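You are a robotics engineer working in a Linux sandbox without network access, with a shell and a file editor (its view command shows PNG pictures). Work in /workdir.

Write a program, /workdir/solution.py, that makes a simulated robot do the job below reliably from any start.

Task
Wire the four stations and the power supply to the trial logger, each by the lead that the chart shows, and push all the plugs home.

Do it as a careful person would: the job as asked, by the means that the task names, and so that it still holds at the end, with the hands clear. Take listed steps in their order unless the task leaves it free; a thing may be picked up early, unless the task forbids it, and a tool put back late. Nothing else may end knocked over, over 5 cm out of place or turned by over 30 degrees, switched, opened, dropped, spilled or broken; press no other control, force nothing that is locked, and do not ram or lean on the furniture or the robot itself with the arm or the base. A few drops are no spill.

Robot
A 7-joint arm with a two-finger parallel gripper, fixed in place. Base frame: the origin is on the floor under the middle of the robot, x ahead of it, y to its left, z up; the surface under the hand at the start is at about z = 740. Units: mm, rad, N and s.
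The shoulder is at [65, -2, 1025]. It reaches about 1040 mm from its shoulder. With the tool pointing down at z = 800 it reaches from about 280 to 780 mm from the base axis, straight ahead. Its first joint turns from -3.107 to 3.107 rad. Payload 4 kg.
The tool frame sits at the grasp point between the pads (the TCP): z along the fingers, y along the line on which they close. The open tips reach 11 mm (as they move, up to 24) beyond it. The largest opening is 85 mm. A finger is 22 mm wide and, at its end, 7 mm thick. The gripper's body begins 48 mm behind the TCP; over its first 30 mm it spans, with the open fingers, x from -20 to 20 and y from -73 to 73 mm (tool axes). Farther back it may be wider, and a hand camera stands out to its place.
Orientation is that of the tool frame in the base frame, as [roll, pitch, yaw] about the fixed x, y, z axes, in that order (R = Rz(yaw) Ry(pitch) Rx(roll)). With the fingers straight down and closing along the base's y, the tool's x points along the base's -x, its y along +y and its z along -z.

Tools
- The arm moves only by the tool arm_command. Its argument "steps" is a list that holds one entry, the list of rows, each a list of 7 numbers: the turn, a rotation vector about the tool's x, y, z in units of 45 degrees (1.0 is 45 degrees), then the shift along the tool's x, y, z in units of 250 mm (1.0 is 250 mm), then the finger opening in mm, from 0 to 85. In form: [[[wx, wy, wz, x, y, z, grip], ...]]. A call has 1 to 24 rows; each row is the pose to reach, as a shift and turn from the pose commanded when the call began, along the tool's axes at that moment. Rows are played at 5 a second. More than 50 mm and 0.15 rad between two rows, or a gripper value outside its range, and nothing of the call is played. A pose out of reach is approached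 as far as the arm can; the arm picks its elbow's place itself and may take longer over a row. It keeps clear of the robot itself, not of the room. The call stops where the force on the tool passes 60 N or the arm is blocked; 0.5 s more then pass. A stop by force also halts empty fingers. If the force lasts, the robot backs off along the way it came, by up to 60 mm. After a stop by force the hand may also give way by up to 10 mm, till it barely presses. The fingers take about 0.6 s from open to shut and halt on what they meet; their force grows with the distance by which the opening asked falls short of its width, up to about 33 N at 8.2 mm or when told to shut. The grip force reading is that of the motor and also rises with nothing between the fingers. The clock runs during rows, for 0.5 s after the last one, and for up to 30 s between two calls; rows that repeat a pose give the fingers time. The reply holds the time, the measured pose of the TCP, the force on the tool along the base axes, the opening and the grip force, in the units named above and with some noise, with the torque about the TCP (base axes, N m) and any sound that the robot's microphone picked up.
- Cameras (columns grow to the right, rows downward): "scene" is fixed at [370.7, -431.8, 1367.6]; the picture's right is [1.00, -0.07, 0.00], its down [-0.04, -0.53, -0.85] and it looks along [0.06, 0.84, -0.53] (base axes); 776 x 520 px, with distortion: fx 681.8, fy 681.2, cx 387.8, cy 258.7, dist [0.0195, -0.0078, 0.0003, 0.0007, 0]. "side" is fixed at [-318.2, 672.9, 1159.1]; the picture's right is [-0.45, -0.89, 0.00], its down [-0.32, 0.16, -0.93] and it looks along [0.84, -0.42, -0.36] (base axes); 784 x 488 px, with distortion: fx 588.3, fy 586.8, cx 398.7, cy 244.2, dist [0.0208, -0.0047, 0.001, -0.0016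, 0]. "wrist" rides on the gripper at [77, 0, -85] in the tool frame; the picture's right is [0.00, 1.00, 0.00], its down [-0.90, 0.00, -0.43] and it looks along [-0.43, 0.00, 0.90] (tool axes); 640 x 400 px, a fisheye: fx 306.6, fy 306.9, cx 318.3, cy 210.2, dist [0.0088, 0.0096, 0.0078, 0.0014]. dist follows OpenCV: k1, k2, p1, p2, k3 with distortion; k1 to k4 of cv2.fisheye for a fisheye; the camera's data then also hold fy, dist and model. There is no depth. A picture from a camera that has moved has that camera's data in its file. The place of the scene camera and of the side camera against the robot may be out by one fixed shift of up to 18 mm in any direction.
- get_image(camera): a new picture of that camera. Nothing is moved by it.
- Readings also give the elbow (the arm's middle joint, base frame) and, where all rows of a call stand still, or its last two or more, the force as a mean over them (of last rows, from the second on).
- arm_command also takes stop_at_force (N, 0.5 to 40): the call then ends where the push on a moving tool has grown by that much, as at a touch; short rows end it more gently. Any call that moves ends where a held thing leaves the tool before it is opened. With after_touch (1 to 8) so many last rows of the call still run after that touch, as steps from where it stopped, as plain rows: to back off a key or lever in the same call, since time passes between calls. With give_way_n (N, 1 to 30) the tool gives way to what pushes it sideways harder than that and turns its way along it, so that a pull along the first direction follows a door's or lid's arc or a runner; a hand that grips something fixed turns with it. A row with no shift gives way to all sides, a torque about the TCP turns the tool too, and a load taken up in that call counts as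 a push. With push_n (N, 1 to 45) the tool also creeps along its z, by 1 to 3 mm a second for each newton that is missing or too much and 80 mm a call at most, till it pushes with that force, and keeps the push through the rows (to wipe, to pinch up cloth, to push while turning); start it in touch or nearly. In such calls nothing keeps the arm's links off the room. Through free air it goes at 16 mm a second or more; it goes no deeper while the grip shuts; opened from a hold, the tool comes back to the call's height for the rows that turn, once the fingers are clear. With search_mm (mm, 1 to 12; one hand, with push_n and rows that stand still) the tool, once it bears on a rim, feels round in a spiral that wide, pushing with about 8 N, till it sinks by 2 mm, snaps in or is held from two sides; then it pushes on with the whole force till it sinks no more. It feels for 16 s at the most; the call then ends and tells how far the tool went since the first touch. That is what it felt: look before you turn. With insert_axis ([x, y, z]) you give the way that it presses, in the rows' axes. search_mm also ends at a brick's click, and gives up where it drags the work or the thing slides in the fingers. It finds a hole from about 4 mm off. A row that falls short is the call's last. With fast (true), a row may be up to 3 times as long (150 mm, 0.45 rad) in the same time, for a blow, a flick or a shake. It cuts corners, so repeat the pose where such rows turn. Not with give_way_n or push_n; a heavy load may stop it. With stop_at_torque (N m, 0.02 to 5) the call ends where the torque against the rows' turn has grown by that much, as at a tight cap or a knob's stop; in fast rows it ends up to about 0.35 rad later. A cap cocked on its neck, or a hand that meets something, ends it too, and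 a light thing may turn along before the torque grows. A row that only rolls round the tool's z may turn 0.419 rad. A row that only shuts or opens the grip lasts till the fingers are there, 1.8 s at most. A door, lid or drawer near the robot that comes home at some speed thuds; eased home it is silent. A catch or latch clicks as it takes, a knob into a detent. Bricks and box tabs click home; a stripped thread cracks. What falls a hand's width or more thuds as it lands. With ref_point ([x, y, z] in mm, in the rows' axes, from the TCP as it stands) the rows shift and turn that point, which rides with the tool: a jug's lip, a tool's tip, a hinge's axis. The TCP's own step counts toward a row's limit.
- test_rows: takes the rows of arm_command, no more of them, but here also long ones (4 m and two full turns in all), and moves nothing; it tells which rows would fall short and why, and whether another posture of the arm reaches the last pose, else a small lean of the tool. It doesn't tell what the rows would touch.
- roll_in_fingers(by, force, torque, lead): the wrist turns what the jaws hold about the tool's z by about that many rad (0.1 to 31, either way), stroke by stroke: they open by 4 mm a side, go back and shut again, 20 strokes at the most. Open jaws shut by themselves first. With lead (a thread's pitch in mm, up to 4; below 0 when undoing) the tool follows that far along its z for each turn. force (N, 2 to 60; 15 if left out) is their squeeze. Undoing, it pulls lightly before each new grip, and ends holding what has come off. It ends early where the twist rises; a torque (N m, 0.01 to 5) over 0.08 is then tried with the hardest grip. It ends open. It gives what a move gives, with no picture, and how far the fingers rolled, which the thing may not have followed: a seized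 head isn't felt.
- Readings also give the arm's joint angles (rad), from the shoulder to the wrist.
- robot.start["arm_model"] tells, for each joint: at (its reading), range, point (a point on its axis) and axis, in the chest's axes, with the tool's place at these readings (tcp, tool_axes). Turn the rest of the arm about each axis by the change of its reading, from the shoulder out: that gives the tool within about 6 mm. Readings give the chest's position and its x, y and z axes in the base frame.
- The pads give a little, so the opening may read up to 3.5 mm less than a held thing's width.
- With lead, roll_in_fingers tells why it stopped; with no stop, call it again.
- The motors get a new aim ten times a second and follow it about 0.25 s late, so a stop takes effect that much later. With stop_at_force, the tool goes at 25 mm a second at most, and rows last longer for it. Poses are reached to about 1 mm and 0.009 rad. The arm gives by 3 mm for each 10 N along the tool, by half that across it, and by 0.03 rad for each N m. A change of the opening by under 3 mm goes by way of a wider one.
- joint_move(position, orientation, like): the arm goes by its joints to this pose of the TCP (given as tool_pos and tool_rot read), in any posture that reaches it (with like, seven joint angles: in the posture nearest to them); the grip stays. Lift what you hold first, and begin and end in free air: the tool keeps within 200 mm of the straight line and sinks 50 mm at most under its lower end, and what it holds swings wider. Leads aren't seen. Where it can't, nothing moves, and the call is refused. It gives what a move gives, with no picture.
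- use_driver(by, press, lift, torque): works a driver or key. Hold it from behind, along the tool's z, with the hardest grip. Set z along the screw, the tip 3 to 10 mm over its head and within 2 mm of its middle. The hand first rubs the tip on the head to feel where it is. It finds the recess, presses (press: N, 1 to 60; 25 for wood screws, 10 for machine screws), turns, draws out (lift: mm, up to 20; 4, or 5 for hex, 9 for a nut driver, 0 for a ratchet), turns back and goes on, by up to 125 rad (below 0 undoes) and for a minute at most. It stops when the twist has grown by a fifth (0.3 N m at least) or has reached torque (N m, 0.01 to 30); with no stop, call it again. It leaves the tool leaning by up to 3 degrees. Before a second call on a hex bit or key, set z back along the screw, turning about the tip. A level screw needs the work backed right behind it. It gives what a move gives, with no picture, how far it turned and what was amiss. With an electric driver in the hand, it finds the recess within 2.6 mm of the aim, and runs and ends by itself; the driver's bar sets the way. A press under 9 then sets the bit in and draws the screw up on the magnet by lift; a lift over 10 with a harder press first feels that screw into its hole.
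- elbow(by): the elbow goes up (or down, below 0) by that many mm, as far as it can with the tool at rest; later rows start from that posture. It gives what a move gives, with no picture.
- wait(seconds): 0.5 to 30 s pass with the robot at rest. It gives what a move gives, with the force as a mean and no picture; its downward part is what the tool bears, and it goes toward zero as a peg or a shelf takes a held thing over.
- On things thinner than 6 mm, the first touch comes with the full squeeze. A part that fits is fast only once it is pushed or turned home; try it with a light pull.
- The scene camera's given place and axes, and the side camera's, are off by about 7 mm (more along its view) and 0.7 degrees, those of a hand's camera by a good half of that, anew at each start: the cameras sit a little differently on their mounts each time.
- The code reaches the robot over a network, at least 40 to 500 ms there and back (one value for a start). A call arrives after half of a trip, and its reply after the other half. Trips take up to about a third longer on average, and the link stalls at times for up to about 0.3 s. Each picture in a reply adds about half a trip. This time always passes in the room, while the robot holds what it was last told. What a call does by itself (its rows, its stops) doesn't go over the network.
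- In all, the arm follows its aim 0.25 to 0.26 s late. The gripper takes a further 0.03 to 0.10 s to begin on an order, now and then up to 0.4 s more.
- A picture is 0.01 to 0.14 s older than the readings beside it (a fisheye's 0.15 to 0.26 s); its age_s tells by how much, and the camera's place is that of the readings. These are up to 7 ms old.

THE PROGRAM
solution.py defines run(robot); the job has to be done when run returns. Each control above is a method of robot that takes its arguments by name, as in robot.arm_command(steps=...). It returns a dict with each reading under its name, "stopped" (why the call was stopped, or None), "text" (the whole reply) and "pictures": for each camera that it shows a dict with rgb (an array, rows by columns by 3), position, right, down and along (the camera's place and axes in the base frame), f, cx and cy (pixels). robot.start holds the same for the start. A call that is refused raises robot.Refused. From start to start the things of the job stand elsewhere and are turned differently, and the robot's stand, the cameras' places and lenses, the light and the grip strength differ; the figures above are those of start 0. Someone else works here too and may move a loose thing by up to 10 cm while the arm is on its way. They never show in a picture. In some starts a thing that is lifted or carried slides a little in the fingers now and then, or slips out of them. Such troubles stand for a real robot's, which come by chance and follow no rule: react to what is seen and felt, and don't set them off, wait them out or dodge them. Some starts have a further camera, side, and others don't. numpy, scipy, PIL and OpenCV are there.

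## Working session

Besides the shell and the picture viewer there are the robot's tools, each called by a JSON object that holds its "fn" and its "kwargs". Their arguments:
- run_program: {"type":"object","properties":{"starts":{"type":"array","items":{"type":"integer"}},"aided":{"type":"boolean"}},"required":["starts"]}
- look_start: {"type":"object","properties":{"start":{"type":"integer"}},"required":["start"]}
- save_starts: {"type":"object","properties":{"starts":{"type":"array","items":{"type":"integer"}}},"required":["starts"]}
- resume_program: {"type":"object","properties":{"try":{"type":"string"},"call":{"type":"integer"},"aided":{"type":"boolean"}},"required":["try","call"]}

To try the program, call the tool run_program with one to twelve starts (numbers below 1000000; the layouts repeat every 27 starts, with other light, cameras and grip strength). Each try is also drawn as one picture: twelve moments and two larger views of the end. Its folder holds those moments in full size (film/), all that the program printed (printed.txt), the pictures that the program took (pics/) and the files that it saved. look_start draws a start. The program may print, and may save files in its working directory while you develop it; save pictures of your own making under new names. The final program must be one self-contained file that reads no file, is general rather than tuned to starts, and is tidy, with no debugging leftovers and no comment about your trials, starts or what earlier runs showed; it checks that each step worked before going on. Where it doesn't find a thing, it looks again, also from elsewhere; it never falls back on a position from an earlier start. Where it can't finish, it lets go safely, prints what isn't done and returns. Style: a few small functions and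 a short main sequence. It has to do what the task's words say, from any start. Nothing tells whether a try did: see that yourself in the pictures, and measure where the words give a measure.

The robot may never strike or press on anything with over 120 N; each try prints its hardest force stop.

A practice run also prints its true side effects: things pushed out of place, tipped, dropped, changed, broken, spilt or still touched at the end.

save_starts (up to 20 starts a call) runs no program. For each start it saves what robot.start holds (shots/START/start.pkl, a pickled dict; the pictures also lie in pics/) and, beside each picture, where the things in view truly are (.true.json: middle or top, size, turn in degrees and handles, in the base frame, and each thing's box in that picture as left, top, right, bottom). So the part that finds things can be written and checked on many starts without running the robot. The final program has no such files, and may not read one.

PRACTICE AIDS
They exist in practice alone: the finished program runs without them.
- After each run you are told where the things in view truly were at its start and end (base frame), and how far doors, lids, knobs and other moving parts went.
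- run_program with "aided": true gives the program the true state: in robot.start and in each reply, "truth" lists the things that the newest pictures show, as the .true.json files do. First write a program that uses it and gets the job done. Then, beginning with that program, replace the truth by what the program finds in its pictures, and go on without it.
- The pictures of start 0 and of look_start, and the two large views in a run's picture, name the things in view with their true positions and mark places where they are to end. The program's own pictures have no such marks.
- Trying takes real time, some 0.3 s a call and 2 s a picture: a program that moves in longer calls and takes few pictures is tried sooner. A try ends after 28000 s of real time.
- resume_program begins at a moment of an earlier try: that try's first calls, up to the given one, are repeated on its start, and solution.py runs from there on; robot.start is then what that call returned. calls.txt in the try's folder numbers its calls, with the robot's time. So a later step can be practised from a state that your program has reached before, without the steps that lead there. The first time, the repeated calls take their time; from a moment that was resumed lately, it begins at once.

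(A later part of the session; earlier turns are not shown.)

{"fn": "run_program", "kwargs": {"starts": [244,257,250,264,254,255,262,260,265,259,256,249]}}

```text
start 244: the program ran to its end; ended at 621 s after 262 calls; force stops 0; side effects: none; picture: runs/017_start244/film.png
truly, at the start (base frame, mm): red lead middle [226.0, 508.0, 743.0]; red plug middle [327.0, 391.0, 747.0], turned -136.0 degrees; red plug middle [354.0, 408.0, 747.0], turned -134.0 degrees; yellow lead middle [227.0, 642.0, 742.0]; yellow plug middle [304.0, 503.0, 747.0], turned -145.0 degrees; yellow plug middle [333.0, 523.0, 747.0], turned -145.0 degrees; green lead middle [220.0, 445.0, 743.0]; green plug middle [301.0, 306.0, 747.0], turned -145.0 degrees; green plug middle [327.0, 331.0, 747.0], turned -136.0 degrees; blue lead middle [548.0, 95.0, 742.0]; blue plug middle [421.0, 173.0, 746.0], turned 51.0 degrees; blue plug middle [444.0, 201.0, 746.0], turned 51.0 degrees; white lead middle [526.0, 199.0, 742.0]; white plug middle [387.0, 250.0, 747.0], turned 63.0 degrees; white plug middle [403.0, 282.0, 747.0], turned 63.0 degrees
truly, at the end (base frame, mm): red lead middle [233.0, 432.0, 754.0]; red plug middle [385.0, 427.0, 780.0], turned -44.0 degrees; red plug middle [274.0, 634.0, 780.0], turned -45.0 degrees; yellow lead middle [259.0, 393.0, 758.0]; yellow plug middle [414.0, 399.0, 780.0], turned -45.0 degrees; yellow plug middle [344.0, 564.0, 780.0], turned -45.0 degrees; green lead middle [423.0, 271.0, 760.0]; green plug middle [631.0, 277.0, 780.0], turned -45.0 degrees; green plug middle [442.0, 371.0, 780.0], turned -45.0 degrees; blue lead middle [594.0, 192.0, 766.0]; blue plug middle [463.0, 335.0, 780.0], turned -44.0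 degrees; blue plug middle [693.0, 198.0, 780.0], turned -46.0 degrees; white lead middle [605.0, 187.0, 760.0]; white plug middle [492.0, 307.0, 780.0], turned -43.0 degrees; white plug middle [764.0, 128.0, 780.0], turned -45.0 degrees; wiring chart middle [602.0, 686.0, 873.0], turned -54.0 degrees
All ten plugs are home.

start 257: the program ran to its end; ended at 547 s after 235 calls; force stops 0; side effects: none; picture: runs/017_start257/film.png
truly, at the start (base frame, mm): red lead middle [292.0, 418.0, 744.0]; red plug middle [418.0, 301.0, 747.0], turned -134.0 degrees; red plug middle [413.0, 348.0, 747.0], turned -138.0 degrees; yellow lead middle [250.0, 533.0, 742.0]; yellow plug middle [369.0, 431.0, 747.0], turned -121.0 degrees; yellow plug middle [391.0, 458.0, 747.0], turned -121.0 degrees; green lead middle [279.0, 372.0, 742.0]; green plug middle [364.0, 237.0, 747.0], turned -141.0 degrees; green plug middle [392.0, 260.0, 747.0], turned -141.0 degrees; blue lead middle [540.0, 81.0, 743.0]; blue plug middle [415.0, 171.0, 746.0], turned 49.0 degrees; blue plug middle [448.0, 191.0, 746.0], turned 45.0 degrees; white lead middle [632.0, 58.0, 743.0]; white plug middle [545.0, 167.0, 747.0], turned 28.0 degrees; white plug middle [564.0, 198.0, 747.0], turned 33.0 degrees
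truly, at the end (base frame, mm): red lead middle [286.0, 375.0, 756.0]; red plug middle [456.0, 357.0, 780.0], turned -45.0 degrees; red plug middle [344.0, 564.0, 780.0], turned -45.0 degrees; yellow lead middle [331.0, 322.0, 757.0]; yellow plug middle [484.0, 329.0, 780.0], turned -45.0 degrees; yellow plug middle [415.0, 493.0, 780.0], turned -45.0 degrees; green lead middle [522.0, 134.0, 757.0]; green plug middle [701.0, 207.0, 780.0], turned -45.0 degrees; green plug middle [513.0, 300.0, 780.0], turned -45.0 degrees; blue lead middle [607.0, 117.0, 766.0]; blue plug middle [534.0, 264.0, 780.0], turned -43.0 degrees; blue plug middle [763.0, 129.0, 780.0], turned -49.0 degrees; white lead middle [634.0, 56.0, 756.0]; white plug middle [561.0, 236.0, 780.0], turned -45.0 degrees; white plug middle [835.0, 58.0, 780.0], turned -46.0 degrees; wiring chart middle [721.0, 587.0, 873.0], turned -49.0 degrees
All ten plugs are home.

start 250: the program ran to its end; ended at 638 s after 270 calls; force stops 0; side effects: none; picture: runs/017_start250/film.png
truly, at the start (base frame, mm): red lead middle [395.0, 323.0, 742.0]; red plug middle [504.0, 207.0, 747.0], turned -130.0 degrees; red plug middle [528.0, 235.0, 747.0], turned -130.0 degrees; yellow lead middle [519.0, 398.0, 742.0]; yellow plug middle [626.0, 379.0, 747.0], turned -147.0 degrees; yellow plug middle [656.0, 399.0, 747.0], turned -147.0 degrees; green lead middle [304.0, 288.0, 742.0]; green plug middle [421.0, 180.0, 747.0], turned -126.0 degrees; green plug middle [442.0, 209.0, 747.0], turned -126.0 degrees; blue lead middle [690.0, -42.0, 743.0]; blue plug middle [555.0, 37.0, 746.0], turned 56.0 degrees; blue plug middle [586.0, 51.0, 746.0], turned 57.0 degrees; white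 lead middle [680.0, 24.0, 743.0]; white plug middle [581.0, 139.0, 747.0], turned 37.0 degrees; white plug middle [613.0, 152.0, 747.0], turned 36.0 degrees
truly, at the end (base frame, mm): red lead middle [358.0, 302.0, 755.0]; red plug middle [527.0, 286.0, 780.0], turned -45.0 degrees; red plug middle [415.0, 493.0, 780.0], turned -45.0 degrees; yellow lead middle [500.0, 262.0, 764.0]; yellow plug middle [555.0, 258.0, 780.0], turned -45.0 degrees; yellow plug middle [486.0, 422.0, 780.0], turned -45.0 degrees; green lead middle [593.0, 63.0, 757.0]; green plug middle [772.0, 136.0, 780.0], turned -45.0 degrees; green plug middle [583.0, 230.0, 780.0], turned -45.0 degrees; blue lead middle [684.0, 50.0, 764.0]; blue plug middle [605.0, 192.0, 780.0], turned -38.0 degrees; blue plug middle [834.0, 58.0, 780.0], turned -48.0 degrees; white lead middle [718.0, 9.0, 755.0]; white plug middle [906.0, -13.0, 780.0], turned -46.0 degrees; white plug middle [632.0, 165.0, 780.0], turned -43.0 degrees; wiring chart middle [810.0, 503.0, 873.0], turned -44.0 degrees
All ten plugs are home.

start 264: the program ran to its end; ended at 722 s after 298 calls; force stops 0; side effects: lg red lead is still touched; picture: runs/017_start264/film.png
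truly, at the start (base frame, mm): red lead middle [319.0, 406.0, 743.0]; red plug middle [421.0, 287.0, 747.0], turned -134.0 degrees; red plug middle [449.0, 310.0, 747.0], turned -131.0 degrees; yellow lead middle [446.0, 468.0, 742.0]; yellow plug middle [577.0, 426.0, 747.0], turned -131.0 degrees; yellow plug middle [600.0, 454.0, 747.0], turned -131.0 degrees; green lead middle [229.0, 454.0, 743.0]; green plug middle [305.0, 311.0, 747.0], turned -146.0 degrees; green plug middle [317.0, 328.0, 747.0], turned -154.0 degrees; blue lead middle [661.0, 38.0, 742.0]; blue plug middle [518.0, 79.0, 746.0], turned 67.0 degrees; blue plug middle [532.0, 113.0, 746.0], turned 67.0 degrees; white lead middle [733.0, 81.0, 742.0]; white plug middle [609.0, 163.0, 747.0], turned 50.0 degrees; white plug middle [632.0, 190.0, 747.0], turned 50.0 degrees
truly, at the end (base frame, mm): red lead middle [431.0, 377.0, 825.0]; red plug middle [457.0, 356.0, 781.0], turned -42.0 degrees; red plug middle [345.0, 563.0, 780.0], turned -44.0 degrees; yellow lead middle [348.0, 330.0, 757.0]; yellow plug middle [484.0, 329.0, 780.0], turned -45.0 degrees; yellow plug middle [415.0, 493.0, 780.0], turned -45.0 degrees; green lead middle [528.0, 132.0, 759.0]; green plug middle [701.0, 206.0, 780.0], turned -45.0 degrees; green plug middle [512.0, 300.0, 780.0], turned -45.0 degrees; blue lead middle [551.0, 220.0, 775.0]; blue plug middle [497.0, 254.0, 781.0], turned 21.0 degrees; blue plug middle [763.0, 129.0, 780.0], turned -50.0 degrees; white lead middle [629.0, 62.0, 762.0]; white plug middle [561.0, 237.0, 780.0], turned -47.0 degrees; white plug middle [835.0, 57.0, 780.0], turned -45.0 degrees; wiring chart middle [753.0, 557.0, 873.0], turned -54.0 degrees
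NOT DONE: the hand was stopped on its way

start 254: the program ran to its end; ended at 834 s after 317 calls; force stops 0; side effects: none; picture: runs/017_start254/film.png
truly, at the start (base frame, mm): red lead middle [303.0, 349.0, 752.0]; red plug middle [414.0, 238.0, 747.0], turned -153.0 degrees; red plug middle [443.0, 270.0, 747.0], turned -145.0 degrees; yellow lead middle [222.0, 510.0, 742.0]; yellow plug middle [340.0, 404.0, 747.0], turned -125.0 degrees; yellow plug middle [361.0, 433.0, 747.0], turned -125.0 degrees; green lead middle [247.0, 340.0, 743.0]; green plug middle [333.0, 205.0, 747.0], turned -138.0 degrees; green plug middle [358.0, 229.0, 747.0], turned -135.0 degrees; blue lead middle [635.0, 6.0, 743.0]; blue plug middle [492.0, 45.0, 746.0], turned 68.0 degrees; blue plug middle [505.0, 74.0, 746.0], turned 62.0 degrees; white lead middle [671.0, 44.0, 743.0]; white plug middle [540.0, 110.0, 747.0], turned 58.0 degrees; white plug middle [556.0, 142.0, 747.0], turned 54.0 degrees
truly, at the end (base frame, mm): red lead middle [319.0, 310.0, 759.0]; red plug middle [421.0, 322.0, 780.0], turned -45.0 degrees; red plug middle [309.0, 528.0, 780.0], turned -45.0 degrees; yellow lead middle [294.0, 289.0, 756.0]; yellow plug middle [449.0, 293.0, 780.0], turned -45.0 degrees; yellow plug middle [380.0, 457.0, 780.0], turned -45.0 degrees; green lead middle [470.0, 117.0, 758.0]; green plug middle [666.0, 171.0, 780.0], turned -45.0 degrees; green plug middle [477.0, 265.0, 780.0], turned -45.0 degrees; blue lead middle [545.0, 56.0, 756.0]; blue plug middle [498.0, 229.0, 780.0], turned -44.0 degrees; blue plug middle [728.0, 92.0, 780.0], turned -46.0 degrees; white lead middle [585.0, 25.0, 757.0]; white plug middle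 [526.0, 201.0, 780.0], turned -44.0 degrees; white plug middle [800.0, 22.0, 780.0], turned -45.0 degrees; wiring chart middle [656.0, 529.0, 873.0], turned -55.0 degrees
All ten plugs are home.

start 255: the program ran to its end; ended at 830 s after 349 calls; force stops 0; side effects: none; picture: runs/017_start255/film.png
truly, at the start (base frame, mm): red lead middle [337.0, 435.0, 743.0]; red plug middle [418.0, 299.0, 747.0], turned -143.0 degrees; red plug middle [447.0, 320.0, 747.0], turned -143.0 degrees; yellow lead middle [237.0, 573.0, 742.0]; yellow plug middle [340.0, 451.0, 747.0], turned -133.0 degrees; yellow plug middle [365.0, 478.0, 747.0], turned -133.0 degrees; green lead middle [277.0, 413.0, 742.0]; green plug middle [333.0, 264.0, 747.0], turned -153.0 degrees; green plug middle [365.0, 280.0, 747.0], turned -153.0 degrees; blue lead middle [592.0, 27.0, 742.0]; blue plug middle [493.0, 138.0, 746.0], turned 35.0 degrees; blue plug middle [522.0, 158.0, 746.0], turned 35.0 degrees; white lead middle [584.0, 135.0, 742.0]; white plug middle [478.0, 242.0, 747.0], turned 24.0 degrees; white plug middle [511.0, 257.0, 747.0], turned 24.0 degrees; wiring chart middle [602.0, 596.0, 873.0], turned -51.0 degrees
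truly, at the end (base frame, mm): red lead middle [294.0, 468.0, 759.0]; red plug middle [421.0, 393.0, 780.0], turned -45.0 degrees; red plug middle [309.0, 599.0, 780.0], turned -45.0 degrees; yellow lead middle [286.0, 374.0, 755.0]; yellow plug middle [449.0, 364.0, 780.0], turned -45.0 degrees; yellow plug middle [380.0, 528.0, 780.0], turned -45.0 degrees; green lead middle [489.0, 169.0, 756.0]; green plug middle [666.0, 242.0, 780.0], turned -45.0 degrees; green plug middle [477.0, 336.0, 780.0], turned -45.0 degrees; blue lead middle [544.0, 143.0, 758.0]; blue plug middle [728.0, 164.0, 780.0], turned -49.0 degrees; blue plug middle [498.0, 300.0, 780.0], turned -45.0 degrees; white lead middle [581.0, 112.0, 760.0]; white plug middle [526.0, 272.0, 779.0], turned -45.0 degrees; white plug middle [799.0, 93.0, 780.0], turned -46.0 degrees; wiring chart middle [602.0, 596.0, 873.0], turned -51.0 degrees
All ten plugs are home.

start 262: the program ran to its end; ended at 790 s after 337 calls; force stops 0; side effects: none; picture: runs/017_start262/film.png
truly, at the start (base frame, mm): red lead middle [276.0, 544.0, 742.0]; red plug middle [370.0, 415.0, 747.0], turned -138.0 degrees; red plug middle [396.0, 440.0, 747.0], turned -138.0 degrees; yellow lead middle [390.0, 479.0, 744.0]; yellow plug middle [462.0, 342.0, 747.0], turned -115.0 degrees; yellow plug middle [477.0, 375.0, 747.0], turned -115.0 degrees; green lead middle [196.0, 475.0, 742.0]; green plug middle [310.0, 363.0, 747.0], turned -128.0 degrees; green plug middle [332.0, 391.0, 747.0], turned -128.0 degrees; blue lead middle [625.0, 105.0, 744.0]; blue plug middle [489.0, 179.0, 746.0], turned 57.0 degrees; blue plug middle [519.0, 197.0, 747.0], turned 61.0 degrees; white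 lead middle [590.0, 97.0, 743.0]; white plug middle [554.0, 240.0, 747.0], turned 13.0 degrees; white plug middle [591.0, 246.0, 747.0], turned 13.0 degrees
truly, at the end (base frame, mm): red lead middle [308.0, 452.0, 757.0]; red plug middle [344.0, 634.0, 780.0], turned -45.0 degrees; red plug middle [456.0, 428.0, 780.0], turned -45.0 degrees; yellow lead middle [328.0, 429.0, 759.0]; yellow plug middle [415.0, 564.0, 780.0], turned -45.0 degrees; yellow plug middle [484.0, 399.0, 780.0], turned -45.0 degrees; green lead middle [522.0, 205.0, 757.0]; green plug middle [701.0, 277.0, 780.0], turned -45.0 degrees; green plug middle [513.0, 371.0, 780.0], turned -45.0 degrees; blue lead middle [650.0, 187.0, 768.0]; blue plug middle [535.0, 332.0, 780.0], turned -36.0 degrees; blue plug middle [763.0, 199.0, 781.0], turned -47.0 degrees; white lead middle [634.0, 142.0, 750.0]; white plug middle [534.0, 337.0, 747.0], turned 13.0 degrees; white plug middle [835.0, 129.0, 780.0], turned -45.0 degrees; wiring chart middle [785.0, 602.0, 873.0], turned -28.0 degrees
NOT DONE: not wired or not home: DC IN

start 260: the program ran to its end; ended at 563 s after 249 calls; force stops 0; side effects: none; picture: runs/017_start260/film.png
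truly, at the start (base frame, mm): red lead middle [334.0, 405.0, 743.0]; red plug middle [427.0, 281.0, 747.0], turned -144.0 degrees; red plug middle [458.0, 300.0, 747.0], turned -137.0 degrees; yellow lead middle [319.0, 533.0, 742.0]; yellow plug middle [419.0, 409.0, 747.0], turned -135.0 degrees; yellow plug middle [444.0, 435.0, 747.0], turned -135.0 degrees; green lead middle [290.0, 395.0, 743.0]; green plug middle [354.0, 243.0, 747.0], turned -150.0 degrees; green plug middle [380.0, 270.0, 747.0], turned -156.0 degrees; blue lead middle [575.0, 24.0, 743.0]; blue plug middle [468.0, 122.0, 746.0], turned 40.0 degrees; blue plug middle [490.0, 150.0, 746.0], turned 36.0 degrees; white lead middle [620.0, 36.0, 743.0]; white plug middle [539.0, 161.0, 747.0], turned 33.0 degrees; white plug middle [571.0, 175.0, 747.0], turned 26.0 degrees
truly, at the end (base frame, mm): red lead middle [321.0, 339.0, 756.0]; red plug middle [491.0, 322.0, 780.0], turned -45.0 degrees; red plug middle [380.0, 528.0, 780.0], turned -45.0 degrees; yellow lead middle [366.0, 287.0, 757.0]; yellow plug middle [520.0, 293.0, 780.0], turned -45.0 degrees; yellow plug middle [450.0, 458.0, 780.0], turned -45.0 degrees; green lead middle [548.0, 108.0, 757.0]; green plug middle [737.0, 171.0, 780.0], turned -45.0 degrees; green plug middle [548.0, 265.0, 780.0], turned -45.0 degrees; blue lead middle [662.0, 87.0, 766.0]; blue plug middle [569.0, 229.0, 780.0], turned -44.0 degrees; blue plug middle [800.0, 93.0, 780.0], turned -45.0 degrees; white lead middle [680.0, 24.0, 757.0]; white plug middle [597.0, 201.0, 780.0], turned -45.0 degrees; white plug middle [871.0, 22.0, 780.0], turned -45.0 degrees; wiring chart middle [765.0, 549.0, 873.0], turned -61.0 degrees
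All ten plugs are home.

start 265: the program ran to its end; ended at 563 s after 243 calls; force stops 0; side effects: none; picture: runs/017_start265/film.png
truly, at the start (base frame, mm): red lead middle [301.0, 507.0, 742.0]; red plug middle [398.0, 381.0, 747.0], turned -136.0 degrees; red plug middle [423.0, 406.0, 747.0], turned -136.0 degrees; yellow lead middle [313.0, 605.0, 742.0]; yellow plug middle [403.0, 474.0, 747.0], turned -139.0 degrees; yellow plug middle [430.0, 498.0, 747.0], turned -139.0 degrees; green lead middle [200.0, 444.0, 742.0]; green plug middle [321.0, 341.0, 747.0], turned -124.0 degrees; green plug middle [341.0, 371.0, 747.0], turned -124.0 degrees; blue lead middle [540.0, 58.0, 728.0]; blue plug middle [483.0, 194.0, 746.0], turned 15.0 degrees; blue plug middle [518.0, 203.0, 746.0], turned 15.0 degrees; white lead middle [648.0, 185.0, 742.0]; white plug middle [525.0, 269.0, 747.0], turned 49.0 degrees; white plug middle [549.0, 296.0, 747.0], turned 49.0 degrees
truly, at the end (base frame, mm): red lead middle [286.0, 445.0, 756.0]; red plug middle [456.0, 428.0, 780.0], turned -45.0 degrees; red plug middle [344.0, 634.0, 780.0], turned -45.0 degrees; yellow lead middle [330.0, 393.0, 758.0]; yellow plug middle [484.0, 399.0, 780.0], turned -45.0 degrees; yellow plug middle [415.0, 563.0, 780.0], turned -45.0 degrees; green lead middle [521.0, 206.0, 759.0]; green plug middle [701.0, 277.0, 780.0], turned -45.0 degrees; green plug middle [512.0, 371.0, 780.0], turned -46.0 degrees; blue lead middle [571.0, 166.0, 757.0]; blue plug middle [533.0, 336.0, 780.0], turned -45.0 degrees; blue plug middle [765.0, 199.0, 780.0], turned -46.0 degrees; white lead middle [682.0, 154.0, 760.0]; white plug middle [836.0, 129.0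, 780.0], turned -45.0 degrees; white plug middle [562.0, 306.0, 781.0], turned -44.0 degrees; wiring chart middle [711.0, 641.0, 873.0], turned -35.0 degrees
All ten plugs are home.

start 259: the program ran to its end; ended at 693 s after 271 calls; force stops 0; side effects: none; picture: runs/017_start259/film.png
truly, at the start (base frame, mm): red lead middle [240.0, 438.0, 742.0]; red plug middle [334.0, 310.0, 747.0], turned -138.0 degrees; red plug middle [360.0, 334.0, 747.0], turned -138.0 degrees; yellow lead middle [235.0, 567.0, 742.0]; yellow plug middle [310.0, 427.0, 747.0], turned -145.0 degrees; yellow plug middle [340.0, 448.0, 747.0], turned -145.0 degrees; green lead middle [197.0, 374.0, 742.0]; green plug middle [289.0, 244.0, 747.0], turned -138.0 degrees; green plug middle [316.0, 268.0, 747.0], turned -138.0 degrees; blue lead middle [439.0, 69.0, 742.0]; blue plug middle [345.0, 184.0, 746.0], turned 32.0 degrees; blue plug middle [376.0, 203.0, 746.0], turned 32.0 degrees; white lead middle [613.0, 130.0, 742.0]; white plug middle [476.0, 171.0, 747.0], turned 79.0 degrees; white plug middle [483.0, 206.0, 747.0], turned 79.0 degrees
truly, at the end (base frame, mm): red lead middle [229.0, 385.0, 756.0]; red plug middle [274.0, 563.0, 780.0], turned -45.0 degrees; red plug middle [385.0, 357.0, 780.0], turned -45.0 degrees; yellow lead middle [259.0, 324.0, 756.0]; yellow plug middle [414.0, 329.0, 780.0], turned -45.0 degrees; yellow plug middle [344.0, 493.0, 780.0], turned -45.0 degrees; green lead middle [452.0, 134.0, 758.0]; green plug middle [631.0, 206.0, 780.0], turned -45.0 degrees; green plug middle [442.0, 301.0, 780.0], turned -45.0 degrees; blue lead middle [564.0, 123.0, 767.0]; blue plug middle [463.0, 263.0, 780.0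], turned -41.0 degrees; blue plug middle [694.0, 128.0, 780.0], turned -45.0 degrees; white lead middle [612.0, 91.0, 760.0]; white plug middle [765.0, 58.0, 781.0], turned -45.0 degrees; white plug middle [491.0, 237.0, 780.0], turned -45.0 degrees; wiring chart middle [580.0, 609.0, 873.0], turned -51.0 degrees
All ten plugs are home.

start 256: the program ran to its end; ended at 672 s after 280 calls; force stops 0; side effects: none; picture: runs/017_start256/film.png
truly, at the start (base frame, mm): red lead middle [326.0, 491.0, 742.0]; red plug middle [426.0, 371.0, 747.0], turned -141.0 degrees; red plug middle [454.0, 393.0, 747.0], turned -141.0 degrees; yellow lead middle [309.0, 647.0, 742.0]; yellow plug middle [372.0, 508.0, 747.0], turned -161.0 degrees; yellow plug middle [406.0, 520.0, 747.0], turned -161.0 degrees; green lead middle [263.0, 400.0, 742.0]; green plug middle [383.0, 296.0, 747.0], turned -124.0 degrees; green plug middle [403.0, 326.0, 747.0], turned -124.0 degrees; blue lead middle [578.0, 99.0, 742.0]; blue plug middle [468.0, 201.0, 746.0], turned 41.0 degrees; blue plug middle [497.0, 222.0, 746.0], turned 41.0 degrees; white lead middle [644.0, 125.0, 742.0]; white plug middle [548.0, 239.0, 747.0], turned 35.0 degrees; white plug middle [578.0, 258.0, 747.0], turned 29.0 degrees
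truly, at the end (base frame, mm): red lead middle [301.0, 459.0, 756.0]; red plug middle [344.0, 634.0, 780.0], turned -45.0 degrees; red plug middle [456.0, 428.0, 780.0], turned -45.0 degrees; yellow lead middle [337.0, 385.0, 756.0]; yellow plug middle [484.0, 400.0, 780.0], turned -45.0 degrees; yellow plug middle [415.0, 564.0, 780.0], turned -45.0 degrees; green lead middle [522.0, 205.0, 758.0]; green plug middle [701.0, 277.0, 780.0], turned -45.0 degrees; green plug middle [513.0, 371.0, 780.0], turned -45.0 degrees; blue lead middle [571.0, 167.0, 756.0]; blue plug middle [534.0, 335.0, 780.0], turned -44.0 degrees; blue plug middle [764.0, 199.0, 781.0], turned -46.0 degrees; white lead middle [626.0, 128.0, 756.0]; white plug middle [562.0, 307.0, 780.0], turned -44.0 degrees; white plug middle [835.0, 128.0, 780.0], turned -45.0 degrees; wiring chart middle [697.0, 673.0, 873.0], turned -60.0 degrees
All ten plugs are home.

start 249: the program ran to its end; ended at 836 s after 346 calls; force stops 0; side effects: none; picture: runs/017_start249/film.png
truly, at the start (base frame, mm): red lead middle [388.0, 362.0, 742.0]; red plug middle [488.0, 242.0, 747.0], turned -140.0 degrees; red plug middle [516.0, 265.0, 747.0], turned -140.0 degrees; yellow lead middle [308.0, 513.0, 742.0]; yellow plug middle [411.0, 392.0, 747.0], turned -133.0 degrees; yellow plug middle [436.0, 418.0, 747.0], turned -133.0 degrees; green lead middle [259.0, 339.0, 742.0]; green plug middle [378.0, 233.0, 747.0], turned -125.0 degrees; green plug middle [399.0, 262.0, 747.0], turned -125.0 degrees; blue lead middle [594.0, 72.0, 742.0]; blue plug middle [469.0, 139.0, 746.0], turned 69.0 degrees; blue plug middle [482.0, 173.0, 746.0], turned 69.0 degrees; white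 lead middle [699.0, 41.0, 742.0]; white plug middle [583.0, 134.0, 747.0], turned 44.0 degrees; white plug middle [608.0, 159.0, 747.0], turned 44.0 degrees
truly, at the end (base frame, mm): red lead middle [415.0, 324.0, 763.0]; red plug middle [491.0, 322.0, 780.0], turned -45.0 degrees; red plug middle [380.0, 528.0, 780.0], turned -45.0 degrees; yellow lead middle [399.0, 343.0, 767.0]; yellow plug middle [520.0, 293.0, 780.0], turned -45.0 degrees; yellow plug middle [450.0, 457.0, 780.0], turned 8.0 degrees; green lead middle [556.0, 100.0, 758.0]; green plug middle [737.0, 171.0, 780.0], turned -45.0 degrees; green plug middle [548.0, 265.0, 780.0], turned -45.0 degrees; blue lead middle [622.0, 73.0, 760.0]; blue plug middle [799.0, 92.0, 781.0], turned -45.0 degrees; blue plug middle [569.0, 229.0, 780.0], turned -44.0 degrees; white lead middle [662.0, 21.0, 757.0]; white plug middle [597.0, 200.0, 780.0], turned -44.0 degrees; white plug middle [871.0, 23.0, 780.0], turned -46.0 degrees; two-way radio middle [506.0, 930.0, 832.0], turned -35.0 degrees
All ten plugs are home.
```

```bash
cd /workdir; ls; wc -l src/*.py; cat src/a_base.py
```

```text
__pycache__
ba0.pkl
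ba0.py
ba1.py
dbg.py
dev.py
ed.py
geo.py
hdr.py
kin.py
lg.pkl
lg.py
mk.sh
mont.py
o1.py
o2.py
pics
pk.py
res.py
runs
shots
sm.py
solution.py
src
src_v1
st.py
start0
t1.py
t10.py
t11.py
t12.py
t2.py
t3.py
t4.py
t5.py
t6.py
t7.py
t8.py
t9.py
t_logger.py
view
x1.py
x2.py
x3.py
x4.py
xlib.py
  271 src/a_base.py
  137 src/b_survey.py
  123 src/c_vision.py
  248 src/d_bench.py
  270 src/e_work.py
 1049 total
"""Wire the four stations and the power supply to the trial logger.

The hand camera finds the logger, is calibrated on its sockets and then finds the stations.
Each plug is located in two pictures, picked up, carried to its socket and felt home.
Lengths are in mm and angles in degrees. Once the logger is found, places are in the bench
frame: x along the logger's face to the right, y into that face, z up from the table.
"""
import contextlib
import functools
import itertools
import time
from collections import namedtuple

import cv2
import numpy as np
from scipy.ndimage import map_coordinates
from scipy.optimize import least_squares, minimize
from scipy.spatial.transform import Rotation

Kind = namedtuple("Kind", "width height pin round")
Plug = namedtuple("Plug", "colour pos heading score")
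Socket = namedtuple("Socket", "name colour pos")
# offset: the plug in the tool frame; turn: 180 if the hand faces the other way; limp: on the cable
Grip = namedtuple("Grip", "pos angles width offset cost turn limp", defaults=(0, 0, False))

JACK, USB, BARREL = Kind(14, 14, 30, True), Kind(17, 12, 9, False), Kind(14, 14, 10, True)
# The chart's columns from left to right: lead, its plugs, station, logger socket.
CHART = [("red", JACK, "TOUCH", "CH 1"), ("yellow", JACK, "ROTARY", "CH 2"),
         ("green", JACK, "FORCE", "CH 3"), ("blue", USB, "READER", "DATA"),
         ("white", BARREL, "POWER", "DC IN")]
KINDS = {colour: kind for colour, kind, _, _ in CHART}
HUES = {"red": 0, "yellow": 50, "green": 128, "blue": 219}
ORDER = ["white", "blue", "green", "red", "yellow"]     # keeps wired cables off the loose plugs
BODY, CABLE = 30, 4                 # a plug body's length and a cable's thickness
LEAD, SLACK = 600, 430              # a lead's length, and the span that leaves it slack
PUSH = 20                           # N, twice what a socket's detent needs
SOCKET_Z, SOCKET_PITCH = 40, 40
LOGGER, FLANGE = (215, 78, 69), (176, 98, 2)    # width, depth, height of the logger and its foot
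STATION = [(34, 0, 70), (28, 8, 112), (12, 24, 152)]    # tiers: half width, set back, height
CHART_FOOT = 220                    # the chart leans back from about here
MAP_CORNER, MAP_SIZE = np.array([-580, -260]), (1160, 600)

TIP = 23.8                          # the nearly shut fingers end this far beyond the TCP
# A finger and its links along the tool's z: z, thickness, half width.
FINGER = np.array([(-85, 52, 14), (-72, 52, 14), (-50, 44, 14), (-32, 37, 14), (-20, 28, 14),
                   (-8, 16, 13), (14, 14, 12), (18, 12, 12), (19.5, 7, 11), (TIP, 7, 11)])
HAND_BLOCKS = [((-20, -20, -30), (20, 20, -15)), ((-20, -30, -100), (20, 30, -45)),
               ((30, -13, -119), (99, 13, -84)), ((-53, -15, -122), (-32, 15, -85)),
               ((-40, -40, -125), (40, 40, -100)), ((-48, -48, -165), (80, 48, -140))]
CAMERA = np.array([77, 0, -85])     # the hand camera in the tool frame
PLAY = 7                            # how much wider than a thing the fingers open for it
GRIP_COSTS = [1 / 40, 1 / 30, 1 / 16, 1 / 15, 1 / 10]   # of tilt, roll, shift, lift and side step
UPPER_ARM, FOREARM, HAND = 421, 314, 310
REACH = 724                         # shoulder to wrist, with the elbow still a little bent
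OVER_CABLES = 105                   # TCP height at which the fingers pass over every cable
HUB = np.array([0, -100, 270])      # free air in front of the logger
SURE = 0.55                         # a plug that matches better than this is seen whole
ROUNDS = 45                         # the most plugs that are taken up before giving in
INWARD = 90                         # heading of a plug that points into a socket
X, Y, Z = np.eye(3)


class Trouble(Exception):
    """A step did not work."""


# ---------------------------------------------------------------- geometry

def wrap(angle):
    return (angle + 180) % 360 - 180


def turned(heading, pitch=0, roll=0):
    """Axes of a thing whose x points along the heading, raised by pitch."""
    return Rotation.from_euler("ZXY", [heading, -roll, -pitch], degrees=True).as_matrix()


def way(heading):
    angle = np.radians(heading)
    return np.stack([np.cos(angle), np.sin(angle), 0 * angle], -1)


def hand_axes(angles):
    """Tool axes for (heading, tilt, roll): the camera trails, the fingers lean forward by tilt."""
    return turned(*angles) * [-1, 1, -1]


def corners(low, high):
    return np.array(list(itertools.product(*zip(low, high))), float)


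def grid(low, high, spacing):
    """Points that fill a box, at most spacing apart."""
    lines = [np.linspace(a, b, int(np.ceil((b - a) / spacing)) + 1) for a, b in zip(low, high)]
    return np.array(list(itertools.product(*lines)))


# ---------------------------------------------------------------- camera

class Shot:
    """A picture of the hand camera, placed in the working frame."""

    def __init__(self, data, origin, frame):
        self.data, self.rgb = data, data["rgb"]
        self.given_pos = (np.asarray(data["position"]) - origin) @ frame
        self.given_axes = np.array([data["right"], data["down"], data["along"]]) @ frame
        self.remount(np.zeros(6))

    def remount(self, mount):
        """Correct the camera's given place by a shift and a turn in its own axes."""
        self.pos = self.given_pos + mount[:3] @ self.given_axes
        self.axes = Rotation.from_rotvec(mount[3:], degrees=True).as_matrix().T @ self.given_axes
        return self

    def project(self, points):
        x, y, z = np.moveaxis((points - self.pos) @ self.axes.T, -1, 0)
        r, d = np.hypot(x, y) + 1e-9, self.data
        theta = np.arctan2(r, z)
        scale = theta * np.polyval([*d["dist"][::-1], 1], theta ** 2) / r
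        return np.stack([d["f"] * x * scale + d["cx"], d["fy"] * y * scale + d["cy"]], -1)

    def flatten(self, corner, across, down, size):
        """The picture as it falls on a plane, and the picture's pixel behind each of its own."""
        col, row = np.meshgrid(np.arange(size[0]), np.arange(size[1]))
        pixels = self.project(corner + col[..., None] * across + row[..., None] * down)
        pixels = pixels.astype(np.float32)
        return cv2.remap(self.rgb.astype(np.float32), pixels, None, cv2.INTER_LINEAR), pixels

    def cast(self, points, z):
        """Where points appear on the level plane at height z."""
        rays = points - self.pos
        return self.pos + rays * ((z - self.pos[2]) / np.minimum(rays[..., 2:], -1))


# ---------------------------------------------------------------- arm

class Arm:
    """Motion and readings in the working frame. The elbow is kept out to the right."""

    def __init__(self, robot):
        self.robot, self.reading = robot, robot.start
        self.origin, self.frame = 740 * Z, np.eye(3)
        self.base_shoulder = np.add(robot.start["chest position"], robot.start["arm_model"]["point"][1])
        self.mount, self.grip, self.heard = np.zeros(6), 85.0, ""

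    def reframe(self, origin, heading):
        """Move the working frame to origin, with its y along heading."""
        self.origin = self.origin + self.frame @ origin
        self.frame = self.frame @ turned(heading - INWARD)

    @property
    def base(self):
        return -self.origin @ self.frame

    @property
    def pos(self):
        return (np.array(self.reading["tool_pos"]) - self.origin) @ self.frame

    @property
    def axes(self):
        return self.frame.T @ Rotation.from_euler("xyz", self.reading["tool_rot"]).as_matrix()

    @property
    def angles(self):
        heading, roll, tilt = Rotation.from_matrix(self.axes * [-1, 1, -1]).as_euler("ZXY", degrees=True)
        return np.array([heading, -tilt, -roll])

    @property
    def gap(self):
        return self.reading["finger_gap"]

    @property
    def flipped(self):
        return self.reading["joint angles"][5] < 0

    def span(self, pos, angles):
        """From the shoulder to the wrist at this tool pose, along the base's axes."""
        return self.origin + self.frame @ (pos - HAND * hand_axes(angles)[:, 2]) - self.base_shoulder

    def posture(self, pos, angles, flipped):
        """Joint angles, roughly, for this tool pose with the elbow level."""
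        axes, span = self.frame @ hand_axes(angles), self.span(pos, angles)
        span *= min(1, REACH / np.linalg.norm(span))
        length = np.linalg.norm(span)
        along = (length ** 2 + UPPER_ARM ** 2 - FOREARM ** 2) / (2 * length)
        right = np.cross(span, Z) / np.hypot(*span[:2])
        upper = span * along / length + right * np.sqrt(UPPER_ARM ** 2 - along ** 2)
        fore = (span - upper) / FOREARM
        x, y, z = fore @ axes
        side = -1 if flipped else 1
        return np.array([np.arctan2(upper[1], upper[0]), 1.5, -1.6, np.arccos(fore @ upper / UPPER_ARM),
                         1.6 * side, np.arccos(z) * side, np.arctan2(y * side, x * side)])

    def sweeps(self, pos, angles):
        """Whether the straight way to this pose stays within reach."""
        turn = self.unwound(pos, angles) - self.angles
        spans = [self.span(self.pos + share * (pos - self.pos), self.angles + share * turn)
                 for share in np.linspace(0, 1, 12)]
        return np.linalg.norm(spans, axis=1).max() < REACH + 3

    def reaches(self, pos, angles, flipped):
        """Whether the arm gets to this pose, and to above it."""
        above = np.r_[pos[:2], max(pos[2], OVER_CABLES + 20)]
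        if not 300 < np.linalg.norm(self.span(above, angles)) < REACH:
            return False
        joints = self.posture(pos, angles, flipped)
        return abs(joints[5]) < 2.0 and abs(joints[6]) < 2.9

    def twists(self, start, end, flipped):
        """Whether the last joint has to go the long way round from one pose to the other."""
        needed = np.degrees(self.posture(*end, flipped)[6] - self.posture(*start, flipped)[6])
        return abs(needed - wrap(end[1][0] - start[1][0])) > 180

    def repose(self, pos, angles, flipped):
        """Go by the joints to about this pose in free air, with the wrist the given way round."""
        for attempt in range(12):
            place = pos + attempt % 4 * 12 * Z
            aim = np.add(angles, ((0, 12, -12)[attempt % 3], 0, 0))
            with contextlib.suppress(self.robot.Refused):
                self.reading = self.robot.joint_move(
                    position=(self.origin + self.frame @ place).tolist(),
                    orientation=Rotation.from_matrix(self.frame @ hand_axes(aim)).as_euler("xyz").tolist(),
                    like=self.posture(place, aim, flipped).tolist())
                return
            if attempt % 4 == 3:    # set out from somewhere else
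                self.move((self.pos + pos) / 2 + 20 * Z)
        raise Trouble("the arm found no way to turn its wrist over")

    def play(self, poses, **options):
        """One call through these (place, axes); True unless it was stopped."""
        pos, axes = self.pos, self.axes
        rows = [[*Rotation.from_matrix(axes.T @ a).as_rotvec(degrees=True) / 45,
                 *(p - pos) @ axes / 250, self.grip] for p, a in poses]
        self.reading = self.robot.arm_command(steps=[np.array(rows).tolist()], **options)
        self.heard += str(self.reading.get("heard", ""))
        return not self.reading["stopped"]

    def unwound(self, pos, angles):
        """The angles, with the heading reached by the turn that the last joint has room for."""
        turn = wrap(angles[0] - self.angles[0])
        needed = np.degrees(self.posture(pos, angles, self.flipped)[6] - self.reading["joint angles"][6])
        turn += 360 * round((needed - turn) / 360)
        return np.array([self.angles[0] + turn, *angles[1:]])

    def move(self, pos, angles=None, step=40, **options):
        """Go in a straight line, step mm a row at most; True if it got there."""
        pos0, angles0 = self.pos, self.angles
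        turn = np.zeros(3) if angles is None else self.unwound(pos, angles) - angles0
        count = int(max(np.linalg.norm(pos - pos0) / step, np.linalg.norm(turn) / 7.5)) + 1
        for shares in np.array_split(np.arange(1, count + 1) / count, count // 22 + 1):
            poses = [(pos0 + s * (pos - pos0), hand_axes(angles0 + s * turn)) for s in shares]
            if not self.play(poses, **options) or np.linalg.norm(self.pos - poses[-1][0]) > 9:
                return False
        return True

    def settle(self, pos, angles):
        """Take out what a longer move has left of its error."""
        for _ in range(2):
            if np.linalg.norm(self.pos - pos) > 0.8 or np.abs(wrap(self.angles - angles)).max() > 0.4:
                self.move(pos, angles)

    def set_grip(self, opening):
        self.grip = float(opening)
        self.play([(self.pos, self.axes)] * 3)

    def shoot(self):
        time.sleep(0.7)     # the picture is older than the readings, so the arm must have settled
        picture = self.robot.get_image(camera="wrist")["pictures"]["wrist"]
        return Shot(picture, self.origin, self.frame).remount(self.mount)
```

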